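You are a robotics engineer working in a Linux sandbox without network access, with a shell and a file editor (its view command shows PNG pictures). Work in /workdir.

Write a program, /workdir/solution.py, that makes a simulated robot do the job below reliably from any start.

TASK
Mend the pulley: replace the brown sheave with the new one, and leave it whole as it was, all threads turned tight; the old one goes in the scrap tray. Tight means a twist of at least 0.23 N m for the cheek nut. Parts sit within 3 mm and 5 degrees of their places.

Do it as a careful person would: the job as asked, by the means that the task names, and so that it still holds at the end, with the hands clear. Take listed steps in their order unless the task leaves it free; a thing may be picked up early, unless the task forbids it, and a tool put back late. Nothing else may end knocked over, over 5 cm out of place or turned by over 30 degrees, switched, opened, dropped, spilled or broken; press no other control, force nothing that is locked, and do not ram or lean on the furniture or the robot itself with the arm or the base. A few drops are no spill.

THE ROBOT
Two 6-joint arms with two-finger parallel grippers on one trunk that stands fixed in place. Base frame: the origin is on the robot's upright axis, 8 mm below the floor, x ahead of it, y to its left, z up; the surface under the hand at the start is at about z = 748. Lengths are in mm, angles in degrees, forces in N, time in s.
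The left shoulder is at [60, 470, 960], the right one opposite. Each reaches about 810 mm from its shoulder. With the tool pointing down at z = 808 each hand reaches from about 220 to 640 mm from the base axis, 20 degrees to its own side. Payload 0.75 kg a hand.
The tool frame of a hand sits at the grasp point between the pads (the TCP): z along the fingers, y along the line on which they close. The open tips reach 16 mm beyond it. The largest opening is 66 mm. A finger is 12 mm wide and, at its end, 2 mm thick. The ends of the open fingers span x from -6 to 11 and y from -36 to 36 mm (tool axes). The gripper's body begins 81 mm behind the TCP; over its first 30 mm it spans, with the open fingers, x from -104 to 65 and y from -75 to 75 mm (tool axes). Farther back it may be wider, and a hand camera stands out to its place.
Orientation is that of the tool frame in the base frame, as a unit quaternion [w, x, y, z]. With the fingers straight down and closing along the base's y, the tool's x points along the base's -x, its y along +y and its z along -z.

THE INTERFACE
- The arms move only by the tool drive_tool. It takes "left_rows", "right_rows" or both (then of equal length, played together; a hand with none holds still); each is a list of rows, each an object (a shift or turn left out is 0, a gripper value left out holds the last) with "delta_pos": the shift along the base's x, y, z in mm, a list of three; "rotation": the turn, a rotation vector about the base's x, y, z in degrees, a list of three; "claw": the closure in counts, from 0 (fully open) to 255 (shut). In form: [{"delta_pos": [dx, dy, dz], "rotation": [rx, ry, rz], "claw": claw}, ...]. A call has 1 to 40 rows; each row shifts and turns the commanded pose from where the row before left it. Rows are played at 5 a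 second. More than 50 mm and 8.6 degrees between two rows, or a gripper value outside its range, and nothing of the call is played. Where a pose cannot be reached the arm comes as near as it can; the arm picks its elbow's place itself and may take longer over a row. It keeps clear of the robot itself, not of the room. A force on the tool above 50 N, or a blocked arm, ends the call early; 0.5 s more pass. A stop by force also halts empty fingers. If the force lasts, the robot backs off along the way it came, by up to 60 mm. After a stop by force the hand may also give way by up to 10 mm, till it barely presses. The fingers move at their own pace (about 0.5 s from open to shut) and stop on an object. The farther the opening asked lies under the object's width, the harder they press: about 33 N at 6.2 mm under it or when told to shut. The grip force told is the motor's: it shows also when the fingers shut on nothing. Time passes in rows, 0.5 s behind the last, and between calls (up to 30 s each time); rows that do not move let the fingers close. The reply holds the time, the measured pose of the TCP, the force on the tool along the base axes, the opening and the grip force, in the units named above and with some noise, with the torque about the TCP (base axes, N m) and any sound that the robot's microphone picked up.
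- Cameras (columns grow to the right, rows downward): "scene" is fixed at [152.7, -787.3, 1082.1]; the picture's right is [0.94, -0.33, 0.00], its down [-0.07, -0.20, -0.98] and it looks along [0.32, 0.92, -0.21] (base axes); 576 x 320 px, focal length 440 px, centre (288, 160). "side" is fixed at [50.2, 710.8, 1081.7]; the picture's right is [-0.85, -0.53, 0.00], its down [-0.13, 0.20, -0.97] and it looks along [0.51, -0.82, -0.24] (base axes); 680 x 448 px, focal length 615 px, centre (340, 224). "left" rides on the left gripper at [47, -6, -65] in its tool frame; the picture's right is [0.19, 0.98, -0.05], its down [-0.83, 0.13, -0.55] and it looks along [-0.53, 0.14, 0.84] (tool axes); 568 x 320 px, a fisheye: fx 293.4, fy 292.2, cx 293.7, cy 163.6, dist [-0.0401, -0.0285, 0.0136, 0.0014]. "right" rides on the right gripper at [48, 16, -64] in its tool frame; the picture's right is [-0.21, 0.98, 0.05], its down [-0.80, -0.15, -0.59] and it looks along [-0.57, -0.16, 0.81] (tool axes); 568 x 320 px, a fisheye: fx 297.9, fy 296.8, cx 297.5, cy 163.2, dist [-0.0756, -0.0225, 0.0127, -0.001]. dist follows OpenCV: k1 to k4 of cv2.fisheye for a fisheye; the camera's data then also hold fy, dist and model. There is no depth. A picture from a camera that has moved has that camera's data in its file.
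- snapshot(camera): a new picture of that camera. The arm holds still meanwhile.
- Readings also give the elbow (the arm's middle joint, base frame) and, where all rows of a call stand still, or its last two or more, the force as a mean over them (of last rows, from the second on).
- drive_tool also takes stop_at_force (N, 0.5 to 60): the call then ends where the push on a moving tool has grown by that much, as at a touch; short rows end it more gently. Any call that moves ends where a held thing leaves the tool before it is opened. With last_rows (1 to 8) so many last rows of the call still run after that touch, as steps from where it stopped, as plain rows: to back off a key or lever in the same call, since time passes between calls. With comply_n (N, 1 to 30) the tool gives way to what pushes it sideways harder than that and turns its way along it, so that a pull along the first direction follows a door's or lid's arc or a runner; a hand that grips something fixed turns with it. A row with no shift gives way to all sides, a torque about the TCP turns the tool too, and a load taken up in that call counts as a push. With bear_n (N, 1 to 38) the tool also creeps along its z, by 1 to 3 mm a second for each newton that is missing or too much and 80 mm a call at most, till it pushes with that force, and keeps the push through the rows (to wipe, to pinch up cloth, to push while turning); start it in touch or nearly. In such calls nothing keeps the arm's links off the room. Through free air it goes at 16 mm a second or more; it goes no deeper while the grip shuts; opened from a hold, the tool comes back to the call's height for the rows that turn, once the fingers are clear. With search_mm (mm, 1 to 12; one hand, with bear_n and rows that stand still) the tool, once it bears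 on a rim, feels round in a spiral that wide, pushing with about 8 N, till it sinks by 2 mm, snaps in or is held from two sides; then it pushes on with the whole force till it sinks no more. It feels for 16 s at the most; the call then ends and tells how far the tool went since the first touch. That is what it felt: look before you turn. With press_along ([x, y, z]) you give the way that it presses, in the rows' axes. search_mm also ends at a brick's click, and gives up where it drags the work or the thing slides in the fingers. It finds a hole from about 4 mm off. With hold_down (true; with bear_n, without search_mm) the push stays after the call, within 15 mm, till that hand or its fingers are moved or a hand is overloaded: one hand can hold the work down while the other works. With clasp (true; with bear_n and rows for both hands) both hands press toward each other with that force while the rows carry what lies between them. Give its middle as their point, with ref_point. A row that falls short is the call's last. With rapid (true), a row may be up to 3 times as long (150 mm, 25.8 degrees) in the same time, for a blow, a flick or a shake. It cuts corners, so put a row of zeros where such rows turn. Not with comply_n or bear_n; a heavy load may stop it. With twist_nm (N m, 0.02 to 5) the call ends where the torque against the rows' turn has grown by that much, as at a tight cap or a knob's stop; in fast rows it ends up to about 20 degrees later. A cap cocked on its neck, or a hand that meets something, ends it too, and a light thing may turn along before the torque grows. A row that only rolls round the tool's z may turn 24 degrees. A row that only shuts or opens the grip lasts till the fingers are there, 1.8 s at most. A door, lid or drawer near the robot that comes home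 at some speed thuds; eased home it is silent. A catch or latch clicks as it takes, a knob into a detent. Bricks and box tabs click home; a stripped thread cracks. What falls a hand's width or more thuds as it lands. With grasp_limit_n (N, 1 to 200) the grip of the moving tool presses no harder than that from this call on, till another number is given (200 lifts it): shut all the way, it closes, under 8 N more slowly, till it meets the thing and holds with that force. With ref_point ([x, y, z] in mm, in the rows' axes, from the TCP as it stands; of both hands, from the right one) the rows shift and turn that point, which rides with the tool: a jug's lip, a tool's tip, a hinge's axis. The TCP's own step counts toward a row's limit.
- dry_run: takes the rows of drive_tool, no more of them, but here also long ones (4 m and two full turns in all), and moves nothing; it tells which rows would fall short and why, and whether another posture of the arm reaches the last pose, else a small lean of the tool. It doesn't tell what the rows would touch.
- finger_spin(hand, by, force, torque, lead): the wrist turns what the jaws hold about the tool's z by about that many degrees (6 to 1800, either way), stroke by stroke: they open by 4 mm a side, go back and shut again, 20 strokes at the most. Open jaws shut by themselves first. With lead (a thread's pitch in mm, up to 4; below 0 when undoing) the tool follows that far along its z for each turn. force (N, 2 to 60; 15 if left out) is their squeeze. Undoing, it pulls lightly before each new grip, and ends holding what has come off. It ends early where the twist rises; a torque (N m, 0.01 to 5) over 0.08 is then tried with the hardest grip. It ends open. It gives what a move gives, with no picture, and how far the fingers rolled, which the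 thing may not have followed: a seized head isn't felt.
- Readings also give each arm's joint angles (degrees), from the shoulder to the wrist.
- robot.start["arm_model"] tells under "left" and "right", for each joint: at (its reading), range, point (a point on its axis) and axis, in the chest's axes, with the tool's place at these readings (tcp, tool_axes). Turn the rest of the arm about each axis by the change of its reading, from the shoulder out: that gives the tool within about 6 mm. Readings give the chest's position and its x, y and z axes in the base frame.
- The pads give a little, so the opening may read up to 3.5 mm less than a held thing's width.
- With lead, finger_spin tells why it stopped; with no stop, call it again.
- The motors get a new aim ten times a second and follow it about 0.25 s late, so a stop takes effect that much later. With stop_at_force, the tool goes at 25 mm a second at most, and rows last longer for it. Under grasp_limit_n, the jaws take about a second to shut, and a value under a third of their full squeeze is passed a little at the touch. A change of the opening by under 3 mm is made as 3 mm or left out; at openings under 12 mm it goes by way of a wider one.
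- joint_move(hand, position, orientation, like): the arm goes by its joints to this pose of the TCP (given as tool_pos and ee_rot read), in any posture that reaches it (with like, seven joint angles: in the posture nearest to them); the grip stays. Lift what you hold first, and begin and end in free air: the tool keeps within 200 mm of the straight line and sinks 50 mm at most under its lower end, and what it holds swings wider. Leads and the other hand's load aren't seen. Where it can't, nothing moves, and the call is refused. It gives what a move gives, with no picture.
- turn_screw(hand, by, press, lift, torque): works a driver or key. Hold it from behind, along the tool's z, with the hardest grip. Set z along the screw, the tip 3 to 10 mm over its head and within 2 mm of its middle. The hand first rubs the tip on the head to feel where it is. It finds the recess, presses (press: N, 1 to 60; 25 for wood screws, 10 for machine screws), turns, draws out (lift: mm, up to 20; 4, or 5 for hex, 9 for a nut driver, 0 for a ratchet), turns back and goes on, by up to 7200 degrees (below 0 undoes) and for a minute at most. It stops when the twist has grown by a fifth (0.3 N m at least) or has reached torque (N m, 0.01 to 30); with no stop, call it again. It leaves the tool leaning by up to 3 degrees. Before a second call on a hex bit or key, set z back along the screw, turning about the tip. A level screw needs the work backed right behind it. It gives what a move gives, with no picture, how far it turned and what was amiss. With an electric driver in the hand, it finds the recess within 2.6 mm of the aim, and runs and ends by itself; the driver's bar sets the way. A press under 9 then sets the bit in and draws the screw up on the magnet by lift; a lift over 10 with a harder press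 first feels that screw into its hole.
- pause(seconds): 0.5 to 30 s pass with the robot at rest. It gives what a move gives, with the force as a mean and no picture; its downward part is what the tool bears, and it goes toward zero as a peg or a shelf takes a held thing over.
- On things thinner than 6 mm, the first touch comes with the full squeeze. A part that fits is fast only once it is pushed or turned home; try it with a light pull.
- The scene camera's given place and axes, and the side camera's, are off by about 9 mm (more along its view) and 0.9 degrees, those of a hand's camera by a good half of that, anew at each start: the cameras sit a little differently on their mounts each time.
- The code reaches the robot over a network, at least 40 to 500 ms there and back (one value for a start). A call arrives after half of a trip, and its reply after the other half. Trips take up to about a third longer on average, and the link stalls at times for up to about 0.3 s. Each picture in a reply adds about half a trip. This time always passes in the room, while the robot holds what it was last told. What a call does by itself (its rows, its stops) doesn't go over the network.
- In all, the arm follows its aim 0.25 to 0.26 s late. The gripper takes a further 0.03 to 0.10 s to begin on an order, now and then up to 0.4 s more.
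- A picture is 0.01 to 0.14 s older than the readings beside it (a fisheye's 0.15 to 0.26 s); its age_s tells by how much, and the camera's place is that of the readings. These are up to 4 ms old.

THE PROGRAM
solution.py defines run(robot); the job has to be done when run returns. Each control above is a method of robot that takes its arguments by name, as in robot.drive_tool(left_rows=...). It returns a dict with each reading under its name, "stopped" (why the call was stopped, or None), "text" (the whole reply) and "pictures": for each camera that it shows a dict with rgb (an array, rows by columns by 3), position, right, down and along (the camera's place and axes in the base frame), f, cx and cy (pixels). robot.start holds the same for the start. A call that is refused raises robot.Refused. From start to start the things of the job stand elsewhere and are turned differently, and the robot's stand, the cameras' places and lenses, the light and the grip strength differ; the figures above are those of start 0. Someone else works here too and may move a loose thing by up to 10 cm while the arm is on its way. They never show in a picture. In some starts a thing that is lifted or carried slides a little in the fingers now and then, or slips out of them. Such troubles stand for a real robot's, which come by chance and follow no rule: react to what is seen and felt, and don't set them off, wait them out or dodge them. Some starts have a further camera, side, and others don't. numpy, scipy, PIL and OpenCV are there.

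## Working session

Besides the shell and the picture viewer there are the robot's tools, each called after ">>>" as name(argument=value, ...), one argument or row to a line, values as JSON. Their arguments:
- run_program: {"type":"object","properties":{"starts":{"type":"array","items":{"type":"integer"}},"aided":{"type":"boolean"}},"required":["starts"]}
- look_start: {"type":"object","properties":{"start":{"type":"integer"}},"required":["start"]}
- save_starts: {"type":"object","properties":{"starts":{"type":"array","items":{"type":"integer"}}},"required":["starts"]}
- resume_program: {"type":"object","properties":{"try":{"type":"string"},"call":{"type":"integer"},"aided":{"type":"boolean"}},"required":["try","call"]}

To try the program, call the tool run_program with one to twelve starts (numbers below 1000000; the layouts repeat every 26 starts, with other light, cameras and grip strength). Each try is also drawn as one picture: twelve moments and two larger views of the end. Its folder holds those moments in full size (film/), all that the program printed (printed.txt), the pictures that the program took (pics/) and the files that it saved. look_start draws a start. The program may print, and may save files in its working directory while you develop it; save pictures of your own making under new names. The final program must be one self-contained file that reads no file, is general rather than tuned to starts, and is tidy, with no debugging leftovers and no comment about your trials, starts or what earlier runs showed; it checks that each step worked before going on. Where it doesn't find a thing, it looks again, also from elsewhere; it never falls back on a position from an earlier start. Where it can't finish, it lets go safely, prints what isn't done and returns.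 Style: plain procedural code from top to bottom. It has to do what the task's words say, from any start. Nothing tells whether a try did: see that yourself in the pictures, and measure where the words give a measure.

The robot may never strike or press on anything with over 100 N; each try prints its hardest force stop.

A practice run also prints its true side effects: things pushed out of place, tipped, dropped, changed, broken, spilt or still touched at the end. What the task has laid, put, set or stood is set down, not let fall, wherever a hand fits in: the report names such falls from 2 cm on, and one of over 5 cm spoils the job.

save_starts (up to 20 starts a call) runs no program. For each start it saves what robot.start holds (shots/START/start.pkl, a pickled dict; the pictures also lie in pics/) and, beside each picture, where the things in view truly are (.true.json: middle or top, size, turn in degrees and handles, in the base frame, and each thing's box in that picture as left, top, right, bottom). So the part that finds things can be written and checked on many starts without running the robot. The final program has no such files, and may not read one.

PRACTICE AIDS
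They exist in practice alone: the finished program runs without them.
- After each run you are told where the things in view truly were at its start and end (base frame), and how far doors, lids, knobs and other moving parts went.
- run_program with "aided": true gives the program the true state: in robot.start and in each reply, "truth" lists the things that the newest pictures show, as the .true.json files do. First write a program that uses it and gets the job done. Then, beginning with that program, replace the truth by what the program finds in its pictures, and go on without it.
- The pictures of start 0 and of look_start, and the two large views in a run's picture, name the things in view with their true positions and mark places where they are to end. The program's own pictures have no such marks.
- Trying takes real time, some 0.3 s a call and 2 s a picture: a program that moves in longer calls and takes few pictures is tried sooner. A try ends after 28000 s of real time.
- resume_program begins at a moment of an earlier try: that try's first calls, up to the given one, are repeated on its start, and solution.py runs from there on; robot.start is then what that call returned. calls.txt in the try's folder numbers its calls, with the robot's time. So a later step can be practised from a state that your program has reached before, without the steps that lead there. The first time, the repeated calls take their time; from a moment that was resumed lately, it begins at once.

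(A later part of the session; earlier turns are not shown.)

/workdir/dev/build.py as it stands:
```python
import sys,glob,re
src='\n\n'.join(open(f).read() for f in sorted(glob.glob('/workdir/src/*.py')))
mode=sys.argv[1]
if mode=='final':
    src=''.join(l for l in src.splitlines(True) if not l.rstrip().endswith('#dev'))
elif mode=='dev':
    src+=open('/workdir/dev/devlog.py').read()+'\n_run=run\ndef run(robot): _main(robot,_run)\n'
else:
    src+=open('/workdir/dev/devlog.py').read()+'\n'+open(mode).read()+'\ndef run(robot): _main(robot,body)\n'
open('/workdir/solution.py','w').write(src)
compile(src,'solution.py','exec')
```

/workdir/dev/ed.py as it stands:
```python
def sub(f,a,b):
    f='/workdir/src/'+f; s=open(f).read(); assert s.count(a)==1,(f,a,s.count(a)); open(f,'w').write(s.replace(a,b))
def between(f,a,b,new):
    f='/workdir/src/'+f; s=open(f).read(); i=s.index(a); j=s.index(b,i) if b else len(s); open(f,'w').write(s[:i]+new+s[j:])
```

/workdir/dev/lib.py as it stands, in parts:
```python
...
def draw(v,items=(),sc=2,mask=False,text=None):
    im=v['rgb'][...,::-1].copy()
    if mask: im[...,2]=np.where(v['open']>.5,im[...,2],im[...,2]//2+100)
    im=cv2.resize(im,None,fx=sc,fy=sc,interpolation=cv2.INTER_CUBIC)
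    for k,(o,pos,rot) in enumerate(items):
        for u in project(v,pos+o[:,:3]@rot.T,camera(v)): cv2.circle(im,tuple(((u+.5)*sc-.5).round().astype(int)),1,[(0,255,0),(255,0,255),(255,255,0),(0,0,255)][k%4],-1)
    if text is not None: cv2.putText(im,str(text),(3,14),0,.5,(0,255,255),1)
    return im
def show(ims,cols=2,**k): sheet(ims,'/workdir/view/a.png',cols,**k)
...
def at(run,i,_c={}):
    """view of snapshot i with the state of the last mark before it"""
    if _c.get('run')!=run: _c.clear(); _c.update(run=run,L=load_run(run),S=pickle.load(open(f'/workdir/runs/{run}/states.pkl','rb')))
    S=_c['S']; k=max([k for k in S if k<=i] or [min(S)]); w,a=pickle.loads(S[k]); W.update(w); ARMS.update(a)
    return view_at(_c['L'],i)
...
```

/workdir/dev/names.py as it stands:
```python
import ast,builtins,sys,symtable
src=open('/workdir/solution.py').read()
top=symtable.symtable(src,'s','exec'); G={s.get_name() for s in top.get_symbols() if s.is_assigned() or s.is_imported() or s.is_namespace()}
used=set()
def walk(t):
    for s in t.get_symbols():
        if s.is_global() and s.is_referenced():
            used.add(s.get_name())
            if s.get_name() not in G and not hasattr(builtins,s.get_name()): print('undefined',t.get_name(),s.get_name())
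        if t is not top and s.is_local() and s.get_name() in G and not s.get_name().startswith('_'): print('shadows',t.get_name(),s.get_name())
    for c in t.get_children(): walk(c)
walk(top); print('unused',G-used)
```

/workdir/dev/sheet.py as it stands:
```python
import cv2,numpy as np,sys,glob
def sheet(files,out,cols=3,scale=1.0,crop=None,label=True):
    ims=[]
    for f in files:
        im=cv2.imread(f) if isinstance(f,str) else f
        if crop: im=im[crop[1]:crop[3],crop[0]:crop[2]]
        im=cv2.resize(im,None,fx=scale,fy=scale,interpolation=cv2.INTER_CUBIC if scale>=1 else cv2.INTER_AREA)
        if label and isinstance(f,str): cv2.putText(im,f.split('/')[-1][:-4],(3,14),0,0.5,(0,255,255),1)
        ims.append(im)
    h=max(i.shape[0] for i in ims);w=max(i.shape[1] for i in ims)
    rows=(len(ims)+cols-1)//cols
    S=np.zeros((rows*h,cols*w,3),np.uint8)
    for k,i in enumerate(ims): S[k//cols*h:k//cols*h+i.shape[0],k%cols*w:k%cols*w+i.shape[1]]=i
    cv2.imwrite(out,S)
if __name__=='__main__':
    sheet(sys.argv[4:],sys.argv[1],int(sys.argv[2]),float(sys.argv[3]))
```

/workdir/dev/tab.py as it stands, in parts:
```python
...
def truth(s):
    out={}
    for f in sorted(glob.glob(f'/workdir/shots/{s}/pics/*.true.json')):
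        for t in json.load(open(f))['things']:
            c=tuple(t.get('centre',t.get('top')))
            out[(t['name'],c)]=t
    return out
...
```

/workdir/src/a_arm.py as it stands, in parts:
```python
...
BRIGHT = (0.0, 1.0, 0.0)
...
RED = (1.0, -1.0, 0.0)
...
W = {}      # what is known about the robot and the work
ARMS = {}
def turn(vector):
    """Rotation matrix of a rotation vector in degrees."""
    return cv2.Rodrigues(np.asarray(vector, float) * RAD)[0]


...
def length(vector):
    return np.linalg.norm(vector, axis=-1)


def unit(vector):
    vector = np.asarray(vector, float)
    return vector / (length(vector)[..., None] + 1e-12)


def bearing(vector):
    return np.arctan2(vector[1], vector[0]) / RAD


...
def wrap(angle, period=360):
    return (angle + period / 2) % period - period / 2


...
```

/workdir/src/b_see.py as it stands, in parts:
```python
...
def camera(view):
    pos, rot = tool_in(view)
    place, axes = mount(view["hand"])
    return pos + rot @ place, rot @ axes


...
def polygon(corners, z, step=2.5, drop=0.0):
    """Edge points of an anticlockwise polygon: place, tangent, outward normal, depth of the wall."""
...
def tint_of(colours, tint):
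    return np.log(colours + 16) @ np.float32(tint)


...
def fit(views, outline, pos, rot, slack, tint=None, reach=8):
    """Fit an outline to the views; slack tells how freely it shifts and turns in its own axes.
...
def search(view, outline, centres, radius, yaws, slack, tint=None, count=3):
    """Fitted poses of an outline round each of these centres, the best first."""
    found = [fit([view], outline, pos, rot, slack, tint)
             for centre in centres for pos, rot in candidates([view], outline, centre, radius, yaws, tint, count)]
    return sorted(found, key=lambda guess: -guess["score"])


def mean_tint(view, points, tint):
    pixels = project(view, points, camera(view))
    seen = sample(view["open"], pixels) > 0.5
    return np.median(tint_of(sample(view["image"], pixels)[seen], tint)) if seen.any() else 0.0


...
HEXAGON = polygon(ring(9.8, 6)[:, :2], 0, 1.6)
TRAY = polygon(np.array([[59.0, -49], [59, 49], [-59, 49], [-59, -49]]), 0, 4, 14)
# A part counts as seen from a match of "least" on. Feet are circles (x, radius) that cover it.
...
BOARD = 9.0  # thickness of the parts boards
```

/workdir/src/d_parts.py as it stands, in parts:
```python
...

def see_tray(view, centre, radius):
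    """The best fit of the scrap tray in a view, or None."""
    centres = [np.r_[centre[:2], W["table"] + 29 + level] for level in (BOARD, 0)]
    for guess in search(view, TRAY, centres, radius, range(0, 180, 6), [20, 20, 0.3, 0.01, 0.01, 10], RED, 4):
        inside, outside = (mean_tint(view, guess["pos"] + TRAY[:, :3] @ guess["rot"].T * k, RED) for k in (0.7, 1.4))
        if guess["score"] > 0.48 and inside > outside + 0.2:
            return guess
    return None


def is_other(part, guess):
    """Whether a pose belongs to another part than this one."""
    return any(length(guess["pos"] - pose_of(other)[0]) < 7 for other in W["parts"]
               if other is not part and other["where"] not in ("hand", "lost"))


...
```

```bash
cd /workdir && cat dev/tab.py | head -30; cat dev/lib.py; python3 - <<'E'
import json,glob
for s in list(range(26))+[129,101,127,149]:
    fs=glob.glob(f'shots/{s}/pics/*.true.json')
    got=None;bz=None;fr=None
    for f in fs:
        d=json.load(open(f))
        items=d if isinstance(d,list) else d.get('things',d)
        for t in items:
            if 'tray' in t['name']: got=t
            if 'upper cheek' in t['name']: fr=t
    print(s,{k:v for k,v in got.items() if k not in('box','name')} if got else None)
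E
```

```text
import json,glob,pickle
def truth(s):
    out={}
    for f in sorted(glob.glob(f'/workdir/shots/{s}/pics/*.true.json')):
        for t in json.load(open(f))['things']:
            c=tuple(t.get('centre',t.get('top')))
            out[(t['name'],c)]=t
    return out
if __name__=='__main__':
  for s in range(26):
    T=truth(s)
    d=pickle.load(open(f'/workdir/shots/{s}/start.pkl','rb'))
    print('==',s,list(d['pictures']),d['left_tool_pos'],d['right_tool_pos'])
    for (n,c),t in sorted(T.items()):
        if n in('pulley scrap','pulley frame','lifting eye') : continue
        print('  ',n,[int(x) for x in c],t.get('yaw'),end=';')
    print()
# load src as a namespace for offline work
import glob,pickle,types,sys,json
sys.path.insert(0,'/workdir/dev')
exec(compile('\n\n'.join(open(f).read() for f in sorted(glob.glob('/workdir/src/*.py'))),'src','exec'))
from sheet import sheet
from tab import truth as truth0
np.set_printoptions(suppress=True,linewidth=220,precision=2)
def note(*a): pass
def tell(*a): pass
def load_start(s):
    st=pickle.load(open(f'/workdir/shots/{s}/start.pkl','rb'));set_up(types.SimpleNamespace(start=st))
    return [make_view(h,st['pictures'][h]) for h in ARMS],{n:t for (n,c),t in truth0(s).items()}
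def load_run(run):
    L=pickle.load(open(f'/workdir/runs/{run}/log.pkl','rb'));set_up(types.SimpleNamespace(start=L[0][2]))
    for h in ARMS: make_view(h,L[0][2]['pictures'][h])
    return L
def view_at(L,i):
    while L[i][0]!='snapshot': i+=1
    j=i
    while L[j][0]=='snapshot': j-=1
    take_readings(L[j][2]);h=L[i][1]['camera'];v=make_view(h,L[i][2]['pictures'][h]);v['truth']=L[i][2].get('truth');v['i']=i
    return v
def draw(v,items=(),sc=2,mask=False,text=None):
    im=v['rgb'][...,::-1].copy()
    if mask: im[...,2]=np.where(v['open']>.5,im[...,2],im[...,2]//2+100)
    im=cv2.resize(im,None,fx=sc,fy=sc,interpolation=cv2.INTER_CUBIC)
    for k,(o,pos,rot) in enumerate(items):
        for u in project(v,pos+o[:,:3]@rot.T,camera(v)): cv2.circle(im,tuple(((u+.5)*sc-.5).round().astype(int)),1,[(0,255,0),(255,0,255),(255,255,0),(0,0,255)][k%4],-1)
    if text is not None: cv2.putText(im,str(text),(3,14),0,.5,(0,255,255),1)
    return im
def show(ims,cols=2,**k): sheet(ims,'/workdir/view/a.png',cols,**k)
def use_cal(s):
    C,pos,rot=pickle.load(open('/workdir/dev/cal.pkl','rb'))[s]
    for h in ARMS: ARMS[h]['zero'],ARMS[h]['skew']=C[h]
    return pos,rot
def rect(v,pos,rot,r,s,marks=()):
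    g=np.arange(-r,r,1/s);P=np.stack(np.meshgrid(g,-g,[0]),-1)[:,:,0]
    im=np.ascontiguousarray(cv2.remap(v['rgb'],project(v,pos+P@rot.T,camera(v)).astype(np.float32),None,cv2.INTER_CUBIC)[...,::-1])
    for m in marks:
        for p in ring(m,12): cv2.circle(im,(int(round((p[0]+r)*s)),int(round((r-p[1])*s))),1,(0,255,0),-1)
    return im
def at(run,i,_c={}):
    """view of snapshot i with the state of the last mark before it"""
    if _c.get('run')!=run: _c.clear(); _c.update(run=run,L=load_run(run),S=pickle.load(open(f'/workdir/runs/{run}/states.pkl','rb')))
    S=_c['S']; k=max([k for k in S if k<=i] or [min(S)]); w,a=pickle.loads(S[k]); W.update(w); ARMS.update(a)
    return view_at(_c['L'],i)
def part_named(n): return [p for p in W['parts'] if n in p['name']][0]
0 {'centre': [551.0, -238.0, 772.0], 'size': [120.0, 100.0, 30.0], 'yaw': -89.0, 'tilt': 0, 'foot_top_z': [757.0, 787.0]}
1 {'centre': [462.0, -272.0, 771.0], 'size': [120.0, 100.0, 30.0], 'yaw': 20.0, 'tilt': 0, 'foot_top_z': [756.0, 786.0]}
2 {'centre': [430.0, -395.0, 762.0], 'size': [120.0, 100.0, 30.0], 'yaw': -145.0, 'tilt': 0, 'foot_top_z': [747.0, 777.0]}
3 {'centre': [515.0, -200.0, 763.0], 'size': [120.0, 100.0, 30.0], 'yaw': -44.0, 'tilt': 0, 'foot_top_z': [748.0, 778.0]}
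4 {'centre': [493.0, -366.0, 756.0], 'size': [120.0, 100.0, 30.0], 'yaw': 174.0, 'tilt': 0, 'foot_top_z': [741.0, 771.0]}
5 {'centre': [482.0, -192.0, 757.0], 'size': [120.0, 100.0, 30.0], 'yaw': 76.0, 'tilt': 0, 'foot_top_z': [742.0, 772.0]}
6 {'centre': [523.0, -187.0, 773.0], 'size': [120.0, 100.0, 30.0], 'yaw': -111.0, 'tilt': 0, 'foot_top_z': [758.0, 788.0]}
7 {'centre': [558.0, -364.0, 759.0], 'size': [120.0, 100.0, 30.0], 'yaw': -97.0, 'tilt': 0, 'foot_top_z': [744.0, 774.0]}
8 {'centre': [501.0, -142.0, 762.0], 'size': [120.0, 100.0, 30.0], 'yaw': 76.0, 'tilt': 0, 'foot_top_z': [747.0, 777.0]}
9 {'centre': [485.0, -223.0, 760.0], 'size': [120.0, 100.0, 30.0], 'yaw': -56.0, 'tilt': 0, 'foot_top_z': [745.0, 775.0]}
10 {'centre': [483.0, -258.0, 771.0], 'size': [120.0, 100.0, 30.0], 'yaw': -95.0, 'tilt': 0, 'foot_top_z': [756.0, 786.0]}
11 {'centre': [474.0, -199.0, 767.0], 'size': [120.0, 100.0, 30.0], 'yaw': 170.0, 'tilt': 0, 'foot_top_z': [752.0, 782.0]}
12 {'centre': [523.0, -184.0, 763.0], 'size': [120.0, 100.0, 30.0], 'yaw': 20.0, 'tilt': 0, 'foot_top_z': [748.0, 778.0]}
13 {'centre': [475.0, -284.0, 757.0], 'size': [120.0, 100.0, 30.0], 'yaw': -45.0, 'tilt': 0, 'foot_top_z': [742.0, 772.0]}
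14 {'centre': [517.0, -195.0, 760.0], 'size': [120.0, 100.0, 30.0], 'yaw': -38.0, 'tilt': 0, 'foot_top_z': [745.0, 775.0]}
15 {'centre': [452.0, -280.0, 761.0], 'size': [120.0, 100.0, 30.0], 'yaw': 39.0, 'tilt': 0, 'foot_top_z': [746.0, 776.0]}
16 {'centre': [529.0, -229.0, 759.0], 'size': [120.0, 100.0, 30.0], 'yaw': -68.0, 'tilt': 0, 'foot_top_z': [744.0, 774.0]}
17 {'centre': [481.0, -342.0, 766.0], 'size': [120.0, 100.0, 30.0], 'yaw': 147.0, 'tilt': 0, 'foot_top_z': [751.0, 781.0]}
18 {'centre': [571.0, -121.0, 757.0], 'size': [120.0, 100.0, 30.0], 'yaw': 176.0, 'tilt': 0, 'foot_top_z': [742.0, 772.0]}
19 {'centre': [448.0, -404.0, 760.0], 'size': [120.0, 100.0, 30.0], 'yaw': 112.0, 'tilt': 0, 'foot_top_z': [745.0, 775.0]}
20 {'centre': [455.0, -430.0, 759.0], 'size': [120.0, 100.0, 30.0], 'yaw': -144.0, 'tilt': 0, 'foot_top_z': [744.0, 774.0]}
21 {'centre': [522.0, -163.0, 770.0], 'size': [120.0, 100.0, 30.0], 'yaw': 106.0, 'tilt': 0, 'foot_top_z': [755.0, 785.0]}
22 {'centre': [546.0, -125.0, 766.0], 'size': [120.0, 100.0, 30.0], 'yaw': -97.0, 'tilt': 0, 'foot_top_z': [751.0, 781.0]}
23 {'centre': [472.0, -245.0, 764.0], 'size': [120.0, 100.0, 30.0], 'yaw': 103.0, 'tilt': 0, 'foot_top_z': [749.0, 779.0]}
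24 {'centre': [578.0, -199.0, 772.0], 'size': [120.0, 100.0, 30.0], 'yaw': -110.0, 'tilt': 0, 'foot_top_z': [757.0, 787.0]}
25 {'centre': [531.0, -276.0, 755.0], 'size': [120.0, 100.0, 30.0], 'yaw': -29.0, 'tilt': 0, 'foot_top_z': [740.0, 770.0]}
129 {'centre': [531.0, -276.0, 755.0], 'size': [120.0, 100.0, 30.0], 'yaw': -29.0, 'tilt': 0, 'foot_top_z': [740.0, 770.0]}
101 {'centre': [472.0, -245.0, 764.0], 'size': [120.0, 100.0, 30.0], 'yaw': 103.0, 'tilt': 0, 'foot_top_z': [749.0, 779.0]}
127 {'centre': [472.0, -245.0, 764.0], 'size': [120.0, 100.0, 30.0], 'yaw': 103.0, 'tilt': 0, 'foot_top_z': [749.0, 779.0]}
149 {'centre': [448.0, -404.0, 760.0], 'size': [120.0, 100.0, 30.0], 'yaw': 112.0, 'tilt': 0, 'foot_top_z': [745.0, 775.0]}
```

```bash
cd /workdir && python3 - <<'E'
import sys; sys.path.insert(0,'dev')
from tab import truth
for s in range(26):
    T=truth(s)
    tr=[t for (n,c),t in T.items() if 'tray' in n][0]
    names={n:t for (n,c),t in T.items()}
    if s==0: print(list(names))
    ch=[t for (n,c),t in T.items() if 'upper' in n or 'cheek'==n[-5:]]
    print(s,tr['foot_top_z'],[ (t['name'],t['foot_top_z']) for t in ch][:1],[t['foot_top_z'] for (n,c),t in T.items() if 'board' in n],[t['foot_top_z'] for (n,c),t in T.items() if 'jig' in n])
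E
grep -h "\] tray" runs/021_start129/out.txt runs/021_start5/out.txt | head -20; grep -n "tray" runs/021_start129/out.txt | head -20
```

```text
['new sheave', 'divider disc', 'black sheave', 'lifting eye', 'upper cheek', 'cheek nut', 'brown sheave', 'pulley scrap', 'pulley frame', 'pulley spanner', 'pulley jig', 'pulley parts board', 'scrap tray']
0 [757.0, 787.0] [('upper cheek', [826.0, 841.0])] [[748.0, 767.0], [748.0, 765.0]] [[748.0, 777.0]]
1 [756.0, 786.0] [('upper cheek', [825.0, 840.0])] [[747.0, 766.0], [747.0, 764.0]] [[747.0, 776.0]]
2 [747.0, 777.0] [('upper cheek', [816.0, 831.0])] [[738.0, 757.0], [738.0, 755.0]] [[738.0, 767.0]]
3 [748.0, 778.0] [('upper cheek', [817.0, 832.0])] [[739.0, 756.0], [739.0, 758.0]] [[739.0, 768.0]]
4 [741.0, 771.0] [('upper cheek', [810.0, 825.0])] [[732.0, 751.0], [732.0, 749.0]] [[732.0, 761.0]]
5 [742.0, 772.0] [('upper cheek', [811.0, 826.0])] [[733.0, 752.0], [733.0, 750.0]] [[733.0, 762.0]]
6 [758.0, 788.0] [('upper cheek', [827.0, 842.0])] [[749.0, 768.0], [749.0, 766.0]] [[749.0, 778.0]]
7 [744.0, 774.0] [('upper cheek', [813.0, 828.0])] [[735.0, 752.0], [735.0, 754.0]] [[735.0, 764.0]]
8 [747.0, 777.0] [('upper cheek', [816.0, 831.0])] [[738.0, 757.0], [738.0, 755.0]] [[738.0, 767.0]]
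9 [745.0, 775.0] [('upper cheek', [814.0, 829.0])] [[736.0, 755.0], [736.0, 753.0]] [[736.0, 765.0]]
10 [756.0, 786.0] [('upper cheek', [825.0, 840.0])] [[747.0, 764.0], [747.0, 766.0]] [[747.0, 776.0]]
11 [752.0, 782.0] [('upper cheek', [821.0, 836.0])] [[743.0, 760.0], [743.0, 762.0]] [[743.0, 772.0]]
12 [748.0, 778.0] [('upper cheek', [817.0, 832.0])] [[739.0, 758.0], [739.0, 756.0]] [[739.0, 768.0]]
13 [742.0, 772.0] [('upper cheek', [811.0, 826.0])] [[733.0, 752.0], [733.0, 750.0]] [[733.0, 762.0]]
14 [745.0, 775.0] [('upper cheek', [814.0, 829.0])] [[736.0, 755.0], [736.0, 753.0]] [[736.0, 765.0]]
15 [746.0, 776.0] [('upper cheek', [815.0, 830.0])] [[737.0, 754.0], [737.0, 756.0]] [[737.0, 766.0]]
16 [744.0, 774.0] [('upper cheek', [813.0, 828.0])] [[735.0, 754.0], [735.0, 752.0]] [[735.0, 764.0]]
17 [751.0, 781.0] [('upper cheek', [820.0, 835.0])] [[742.0, 759.0], [742.0, 761.0]] [[742.0, 771.0]]
18 [742.0, 772.0] [('upper cheek', [811.0, 826.0])] [[733.0, 752.0], [733.0, 750.0]] [[733.0, 762.0]]
19 [745.0, 775.0] [('upper cheek', [814.0, 829.0])] [[736.0, 753.0], [736.0, 755.0]] [[736.0, 765.0]]
20 [744.0, 774.0] [('upper cheek', [813.0, 828.0])] [[735.0, 754.0], [735.0, 752.0]] [[735.0, 764.0]]
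21 [755.0, 785.0] [('upper cheek', [824.0, 839.0])] [[746.0, 765.0], [746.0, 763.0]] [[746.0, 775.0]]
22 [751.0, 781.0] [('upper cheek', [820.0, 835.0])] [[742.0, 761.0], [742.0, 759.0]] [[742.0, 771.0]]
23 [749.0, 779.0] [('upper cheek', [818.0, 833.0])] [[740.0, 759.0], [740.0, 757.0]] [[740.0, 769.0]]
24 [757.0, 787.0] [('upper cheek', [826.0, 841.0])] [[748.0, 765.0], [748.0, 767.0]] [[748.0, 777.0]]
25 [740.0, 770.0] [('upper cheek', [809.0, 824.0])] [[731.0, 748.0], [731.0, 750.0]] [[731.0, 760.0]]
[332] tray (0.59 [ 537. -266. 771.] 151.74)
[368] tray (0.5 [ 531. -267. 772.] 151.51)
[401] tray None
[403] tray (0.5 [ 492. -181. 762.] 77.25)
[433] tray (0.49 [ 490. -188. 771.] 77.13)
153:[332] tray (0.59 [ 537. -266. 771.] 151.74)
159:[365] put lower sheave tray -1.42 -1.42 0.21 717.2
160:[368] tray (0.5 [ 531. -267. 772.] 151.51)
```

```bash
cd /workdir && cat > /tmp/t5.py <<'E'
exec(open('dev/lib.py').read())
ims=[]
for run,i in (('021_start129',331),('021_start5',402)):
    v=at(run,i)
    t=[t for t in v['truth'] if 'tray' in t['name']][0]
    tp=np.r_[t['centre'][:2],t['foot_top_z'][1]]; tr=turn([0,0,t['yaw']])
    g=see_tray(v,tp,200)
    print(run,v['i'],tp,t['yaw'],g and (g['pos'],g['score']),W['pulley'][0])
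    print([ (x['name'],x['centre'],x['foot_top_z']) for x in v['truth'] if 'frame' in x['name'] or 'upper' in x['name']])
    ims.append(draw(v,[(TRAY,tp,tr)]+([(TRAY,g['pos'],g['rot'])] if g else []),sc=2))
show(ims,1)
E
python3 /tmp/t5.py
```

```text
021_start129 332 [ 531. -276.  770.] -29.0 (array([ 536.97, -266.13,  771.31]), np.float64(0.5858089725899254)) [476.22  64.69 815.34]
[('upper cheek', [324.0, 84.0, 738.0], [731.0, 746.0]), ('pulley frame', [471.0, 32.0, 790.0], [755.0, 825.0])]
021_start5 403 [ 482. -192.  772.] 76.0 (array([ 492.22, -180.76,  761.71]), np.float64(0.4952128299218919)) [498.2  106.78 814.7 ]
[('upper cheek', [345.0, 77.0, 740.0], [733.0, 748.0]), ('pulley frame', [491.0, 72.0, 792.0], [757.0, 827.0])]
```

View /workdir/view/a.png

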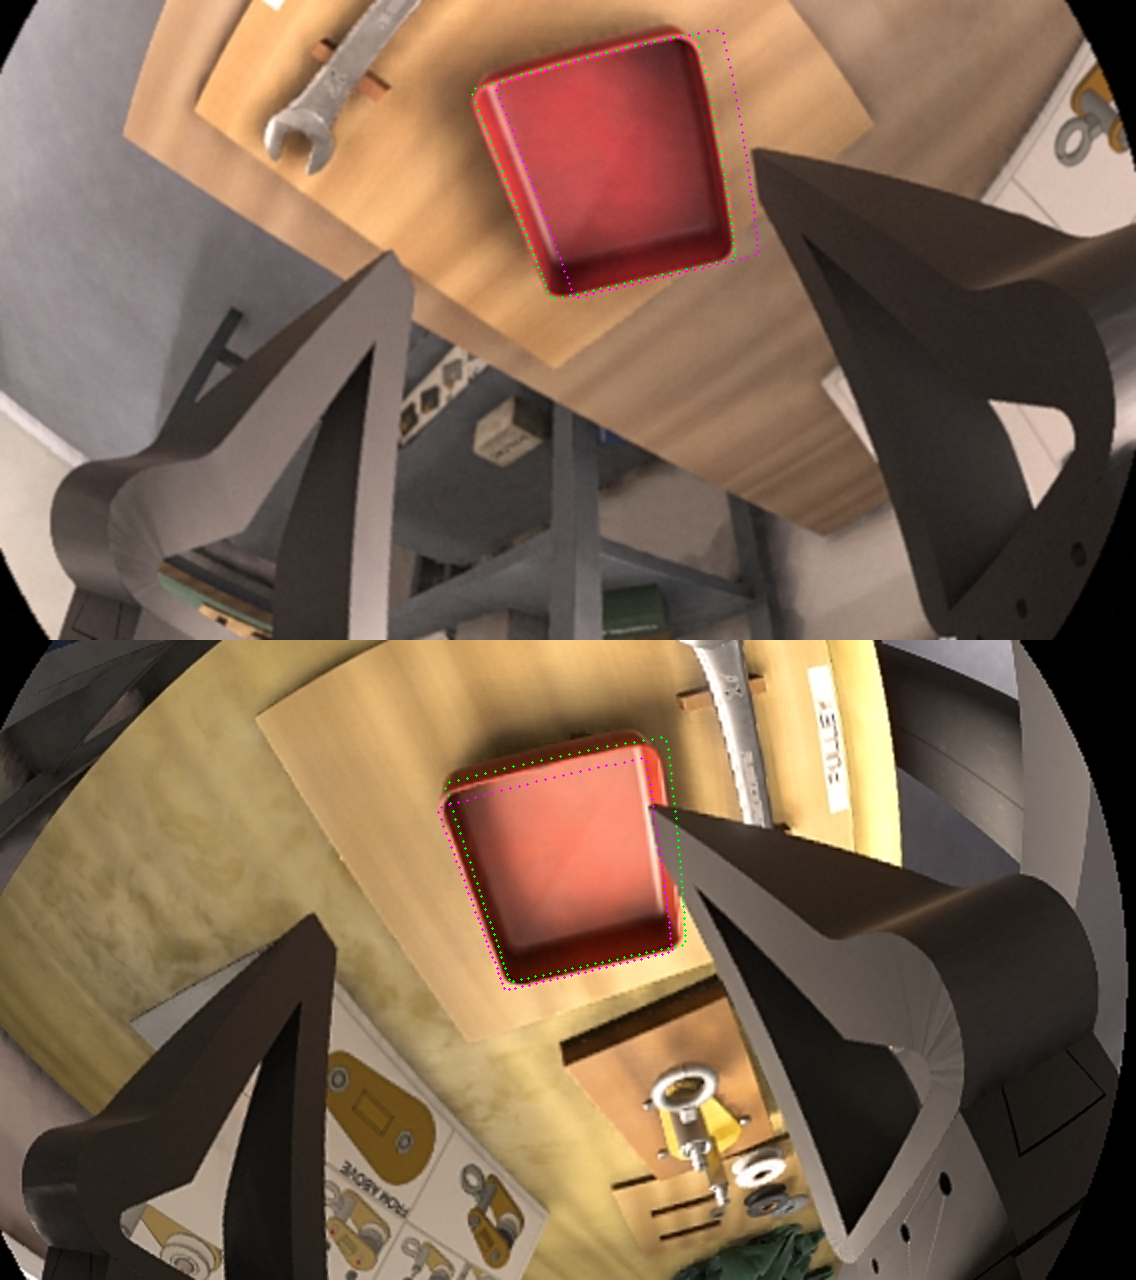

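```bash
cd /workdir && cat > /tmp/t6.py <<'E'
exec(open('dev/lib.py').read())
import re,os
from multiprocessing import Pool
def collect(run):
    out=[]
    idx=[int(m) for m in re.findall(r'^\[(\d+)\] tray',open(f'runs/{run}/out.txt').read(),re.M)]
    m=re.search(r'^\[(\d+)\] calibrated',open(f'runs/{run}/out.txt').read(),re.M)
    if not m or not os.path.exists(f'runs/{run}/states.pkl'): return out
    try: v=at(run,int(m[1])+1)
    except Exception as e: return out
    i=int(m[1])+1
    sv=[]
    for k in range(6):
        v=at(run,i); sv.append(v['i']); i=v['i']+1
    for kind,ii in (('s',sv[3:]),('t',[i-1 for i in idx])):
        for i in ii:
            v=at(run,i)
            t=[t for t in v['truth'] or [] if 'tray' in t['name']]
            if t: out.append((run,kind,v,pickle.dumps(({k:W[k] for k in('table','pulley')},ARMS)),t[0]))
    return out
runs=[os.path.basename(r) for r in sorted(glob.glob('runs/016_*')+glob.glob('runs/021_*')+glob.glob('runs/015_*'))]
with Pool(8,maxtasksperchild=1) as p: D=sum(p.map(collect,runs),[])
pickle.dump(D,open('/tmp/trays.pkl','wb')); print(len(D))
E
python3 /tmp/t6.py; nproc
```

```text
196
2
```

```bash
cd /workdir && cat > /tmp/t7.py <<'E'
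exec(open('dev/lib.py').read())
from multiprocessing import Pool
cv2.setNumThreads(1)
D=pickle.load(open('/tmp/trays.pkl','rb'))
old=see_tray
def new(view, centre, radius):
    red = cv2.morphologyEx(tint_of(view["image"], RED), cv2.MORPH_CLOSE, cv2.getStructuringElement(cv2.MORPH_ELLIPSE, (13, 13)))
    plain = dict(view, image=np.dstack([np.clip(40 + 150 * red, 0, 200)] * 3))
    centres = [np.r_[centre[:2], W["table"] + 29 + level] for level in (BOARD, 0)]
    for guess in search(plain, TRAY, centres, radius, range(0, 180, 6), [20, 20, 0.3, 0.01, 0.01, 10], BRIGHT, 4):
        inside, outside = (mean_tint(view, guess["pos"] + TRAY[:, :3] @ guess["rot"].T * k, RED) for k in (0.7, 1.4))
        if guess["score"] > 0.48 and inside > outside + 0.2:
            return guess
    return None
def job(k):
    run,kind,v,st,t=D[k]
    w,a=pickle.loads(st); W.update(w); ARMS.update(a)
    tp=np.r_[t['centre'][:2],t['foot_top_z'][1]]
    r=[]
    for f in (old,new):
        g=f(v,tp,200)
        r.append([g['score'],length((g['pos']-tp)[:2]),g['pos'][2]-tp[2],wrap(bearing(g['rot'][:,0])-t['yaw'],180)] if g else [0,99,99,99])
    return r
with Pool(2) as p: R=np.array(p.map(job,range(len(D))))
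kinds=np.array([d[1] for d in D])
for kind in 'st':
    for j in (0,1):
        r=R[kinds==kind,j]; ok=r[:,0]>0
        print(kind,j,'n',len(r),'found',ok.sum(),'score',np.percentile(r[ok,0],[0,10,50]).round(2),'xy',np.percentile(r[ok,1],[50,90,100]).round(1),'badz',(abs(r[ok,2])>6).sum(),'yaw',np.percentile(abs(r[ok,3]),[50,90,100]).round(1))
for k in range(len(D)):
    if R[k,1,1]>7 and (R[k,1,0]>0 or kinds[k]=='t') or 99>abs(R[k,1,2])>6: print(k,D[k][:2],R[k].round(2).tolist())
E
time python3 /tmp/t7.py | head -50
```

```text
s 0 n 105 found 65 score [0.5  0.54 0.63] xy [ 6.1 11.8 19.7] badz 11 yaw [0.4 1.1 1.8]
s 1 n 105 found 67 score [0.49 0.54 0.69] xy [ 5.5  9.9 16.2] badz 17 yaw [0.3 1.1 1.6]
t 0 n 91 found 90 score [0.49 0.57 0.71] xy [ 4.2  8.3 15.2] badz 2 yaw [0.2 0.9 1.3]
t 1 n 91 found 91 score [0.59 0.69 0.79] xy [ 4.6  7.1 12.5] badz 6 yaw [0.4 1.  1.4]
1 ('015_start52', 's') [[0.64, 9.64, -9.52, 0.63], [0.57, 6.71, -9.33, -0.18]]
26 ('015_start56', 's') [[0.65, 7.29, 1.92, -0.05], [0.74, 11.46, -7.33, 0.01]]
42 ('015_start62', 's') [[0.53, 7.12, -7.1, -0.0], [0.54, 6.1, -7.18, -0.12]]
56 ('015_start63', 's') [[0.52, 4.42, -0.27, 1.07], [0.67, 8.94, -0.57, -0.54]]
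76 ('015_start76', 's') [[0.71, 19.66, -7.84, 0.51], [0.5, 16.2, -7.79, 0.11]]
79 ('015_start76', 't') [[0.74, 7.34, 1.5, 0.01], [0.67, 12.48, -7.72, 0.15]]
80 ('015_start76', 't') [[0.7, 7.65, 1.43, 0.06], [0.62, 12.43, -7.49, 0.43]]
92 ('016_start56', 's') [[0.68, 5.08, 0.8, 0.03], [0.73, 9.79, -8.35, -0.04]]
98 ('016_start57', 's') [[0.53, 12.13, 0.58, 0.34], [0.58, 8.44, 0.67, 0.43]]
99 ('016_start57', 't') [[0.67, 10.7, 0.65, 0.09], [0.74, 8.81, 0.5, 0.54]]
102 ('016_start59', 's') [[0.61, 11.87, -8.58, -0.8], [0.53, 6.67, -8.21, -0.2]]
103 ('016_start59', 's') [[0.63, 6.51, 0.78, -0.58], [0.82, 7.78, 0.08, -0.14]]
104 ('016_start59', 't') [[0.71, 5.03, 0.88, -0.36], [0.85, 7.63, -0.03, -0.49]]
105 ('016_start59', 't') [[0.71, 4.9, 0.88, -0.2], [0.85, 7.72, -0.09, -0.59]]
112 ('016_start61', 's') [[0.61, 4.53, 2.43, 0.33], [0.77, 2.29, -6.42, -0.4]]
113 ('016_start61', 's') [[0.81, 6.02, 3.04, 0.53], [0.73, 8.2, 2.13, 0.73]]
114 ('016_start61', 't') [[0.64, 6.75, 2.7, 0.7], [0.77, 8.25, 2.31, 0.77]]
115 ('016_start61', 't') [[0.67, 6.98, 2.69, 0.46], [0.74, 8.2, 2.29, 0.56]]
117 ('016_start62', 's') [[0.58, 3.8, 1.61, 1.44], [0.54, 9.51, -7.41, 0.53]]
132 ('016_start68', 's') [[0.68, 10.65, -6.59, -0.01], [0.59, 7.29, -6.5, -0.15]]
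138 ('021_start101', 's') [[0.54, 13.24, -8.51, -0.77], [0.54, 10.08, -8.42, -0.75]]
143 ('021_start104', 's') [[0.77, 5.1, 0.67, 0.04], [0.73, 3.74, -8.33, 0.18]]
149 ('021_start108', 's') [[0.8, 4.43, 0.16, 0.59], [0.92, 6.13, -9.04, 0.91]]
158 ('021_start126', 's') [[0.65, 14.44, -7.55, -0.09], [0.62, 11.38, -7.66, 0.04]]
163 ('021_start127', 's') [[0.54, 8.29, 3.41, 0.16], [0.54, 7.29, 3.03, -1.34]]
164 ('021_start127', 's') [[0.56, 10.29, 3.49, 0.13], [0.66, 8.79, 2.77, -0.29]]
173 ('021_start146', 's') [[0.7, 12.21, -5.72, 0.26], [0.7, 9.81, -5.73, -0.62]]
176 ('021_start149', 's') [[0.67, 5.18, 0.72, -1.05], [0.77, 7.9, 0.53, -0.32]]
177 ('021_start149', 's') [[0.62, 4.9, 0.98, -0.08], [0.72, 7.13, 0.34, -0.28]]
181 ('021_start24', 's') [[0.67, 19.73, -8.67, 0.7], [0.54, 13.68, -8.59, 0.31]]
182 ('021_start24', 's') [[0.62, 6.59, 0.66, 0.12], [0.68, 10.96, -8.58, 0.51]]
183 ('021_start24', 't') [[0.77, 8.58, 0.52, 0.26], [0.71, 11.48, -8.32, 0.04]]
184 ('021_start24', 't') [[0.68, 7.97, 0.51, -0.25], [0.67, 11.18, -8.49, 0.09]]
187 ('021_start5', 's') [[0.56, 9.39, -1.29, 1.3], [0.56, 11.29, -10.27, 1.2]]
188 ('021_start5', 't') [[0.0, 99.0, 99.0, 99.0], [0.75, 7.12, -1.78, 1.3]]
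192 ('021_start70', 's') [[0.66, 3.7, 2.03, 0.99], [0.71, 9.52, -7.16, 1.45]]
194 ('021_start70', 't') [[0.65, 3.05, 2.25, 1.02], [0.65, 6.89, -6.84, 1.06]]
195 ('021_start70', 't') [[0.59, 3.0, 2.28, 1.02], [0.64, 6.77, -6.8, 0.93]]
real	2m12.958s
user	4m11.986s
sys	0m5.281s
```

```bash
cd /workdir && cat > /tmp/t8.py <<'E'
exec(open('dev/lib.py').read())
D=[d for d in pickle.load(open('/tmp/trays.pkl','rb')) if d[1]=='t'][::2]
P=[]
for run,kind,view,st,t in D:
    red = cv2.morphologyEx(tint_of(view["image"], RED), cv2.MORPH_CLOSE, np.ones((11,11)))
    P.append(dict(view, image=np.dstack([np.clip(40 + 100 * red, 0, 200)] * 3)))
for hx,drop in ((59,14),(59,22),(59,29),(60,14),(60,22),(60,29),(58,22),(58,29)):
    O=polygon(np.array([[hx, 10.-hx], [hx, hx-10], [-hx, hx-10], [-hx, 10-hx]]), 0, 4, drop)
    R=[]
    for (run,kind,view,st,t),plain in zip(D,P):
        w,a=pickle.loads(st); W.update(w); ARMS.update(a)
        tp=np.r_[t['centre'][:2],W['table']+38]
        g=fit([plain],O,tp,turn([0,0,t['yaw']]),[20, 20, 0.3, 0.01, 0.01, 10], BRIGHT)
        d=unit((camera(view)[0]-tp)*[1,1,0])
        R.append([g['score'],length((g['pos']-tp)[:2]),(g['pos']-tp)@d,*(g['pos']-tp)[:2]])
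    R=np.array(R); print(hx,drop,R.mean(0),R.std(0),R[:,0].min())
E
time python3 /tmp/t8.py | head -50
```

```text
59 14 [ 0.76  4.43 -0.57  0.1  -0.74] [0.12 1.85 2.83 3.81 2.83] 0.4169909848923373
59 22 [ 0.7   4.48 -0.73  0.23 -0.82] [0.12 1.89 2.87 3.89 2.8 ] 0.36012857786156405
59 29 [ 0.58  4.47 -0.6   0.12 -0.76] [0.11 1.89 2.87 3.89 2.8 ] 0.3316973743461774
60 14 [ 0.61  4.55  0.29 -0.6  -0.27] [0.14 1.76 2.93 4.02 2.67] 0.2842995276071523
60 22 [ 0.49  4.56  0.47 -0.72 -0.15] [0.08 1.67 2.93 3.97 2.7 ] 0.2934704801106089
60 29 [ 0.48  4.58  0.49 -0.74 -0.15] [0.07 1.7  2.96 4.   2.7 ] 0.37381378512813423
58 22 [ 0.81  4.26 -1.24  0.63 -1.08] [0.09 2.18 2.88 3.74 2.71] 0.6056030290938555
58 29 [ 0.76  4.34 -1.42  0.8  -1.15] [0.1  2.2  2.91 3.8  2.69] 0.4806373246776632
real	0m5.448s
user	0m5.167s
sys	0m0.410s
```

```bash
cd /workdir && sed -i 's/for hx,drop in .*/for hx,drop in ((58,14),(58,18),(57.5,18),(57.5,22),(57,22),(58.5,16)):/' /tmp/t8.py && python3 /tmp/t8.py
```

```text
58 14 [ 0.79  4.26 -1.08  0.5  -1.  ] [0.1  2.16 2.91 3.78 2.69] 0.4223640335730426
58 18 [ 0.82  4.25 -1.12  0.53 -1.03] [0.08 2.15 2.89 3.74 2.71] 0.6056030290938555
57.5 18 [ 0.7   4.26 -1.47  0.82 -1.18] [0.15 2.3  2.96 3.82 2.62] 0.4474418370209771
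57.5 22 [ 0.76  4.25 -1.47  0.84 -1.15] [0.1  2.33 2.94 3.78 2.66] 0.5469376700652555
57 22 [ 0.64  4.28 -1.92  1.23 -1.34] [0.12 2.45 3.06 3.78 2.6 ] 0.4345919837131057
58.5 16 [ 0.8   4.37 -0.87  0.36 -0.87] [0.1  2.   2.88 3.8  2.78] 0.5596330275229358
```

```bash
cd /workdir && python3 - <<'E'
import sys; sys.path.insert(0,'dev')
from ed import *
sub('b_see.py','TRAY = polygon(np.array([[59.0, -49], [59, 49], [-59, 49], [-59, -49]]), 0, 4, 14)','TRAY = polygon(np.array([[58.0, -48], [58, 48], [-58, 48], [-58, -48]]), 0, 4, 18)')
between('d_parts.py','def see_tray(','def is_other(','''def see_tray(view, centre, radius):
    """The fit of the scrap tray to the red patch that it makes in a view, or None."""
    red = cv2.morphologyEx(tint_of(view["image"], RED), cv2.MORPH_CLOSE, np.ones((11, 11)))
    patches = dict(view, image=np.dstack([np.clip(40 + 100 * red, 0, 200)] * 3))
    for level in (BOARD, 0):
        rim = np.r_[centre[:2], W["table"] + 29 + level]
        for guess in search(patches, TRAY, [rim], radius, range(0, 180, 6), [20, 20, 0.3, 0.01, 0.01, 10], BRIGHT, 4):
            inside, outside = (mean_tint(view, guess["pos"] + TRAY[:, :3] @ guess["rot"].T * k, RED) for k in (0.7, 1.4))
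            if guess["score"] > 0.52 and inside > outside + 0.2:
                return guess
    return None


''')
E
sed -n '/^def see_tray/,/^def sightings/p' src/d_parts.py | tail -12
sed -i 's/for f in (old,new):/for f in (old,):/; s/for j in (0,1):/for j in (0,):/; s/R\[k,1,/R[k,0,/g; s/R\[k,0,1\]>7/R[k,0,1]>9/' /tmp/t7.py; python3 /tmp/t7.py | head -30
```

```text
            if guess["score"] > 0.52 and inside > outside + 0.2:
                return guess
    return None


def is_other(part, guess):
    """Whether a pose belongs to another part than this one."""
    return any(length(guess["pos"] - pose_of(other)[0]) < 7 for other in W["parts"]
               if other is not part and other["where"] not in ("hand", "lost"))


def sightings(view, part, centre, radius, levels):
s 0 n 105 found 62 score [0.52 0.56 0.7 ] xy [ 5.1  7.9 17.2] badz 4 yaw [0.4 1.2 1.6]
t 0 n 91 found 91 score [0.61 0.69 0.82] xy [4.5 7.2 9. ] badz 0 yaw [0.4 1.  1.5]
42 ('015_start62', 's') [[0.54, 6.75, -7.22, -0.04]]
76 ('015_start76', 's') [[0.52, 17.25, -7.78, 0.15]]
117 ('016_start62', 's') [[0.55, 10.78, -7.43, 0.54]]
158 ('021_start126', 's') [[0.63, 12.58, -7.65, 0.08]]
164 ('021_start127', 's') [[0.68, 9.37, 3.48, 0.01]]
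```

```bash
cd /workdir && cp -r src dev/src_bak6 && python3 dev/build.py dev && python3 dev/names.py | grep -v shadows | head; python3 -m py_compile solution.py && df -h . | tail -1
```

```text
unused set()
/dev/vda        252G   12G   70G  15% /
```

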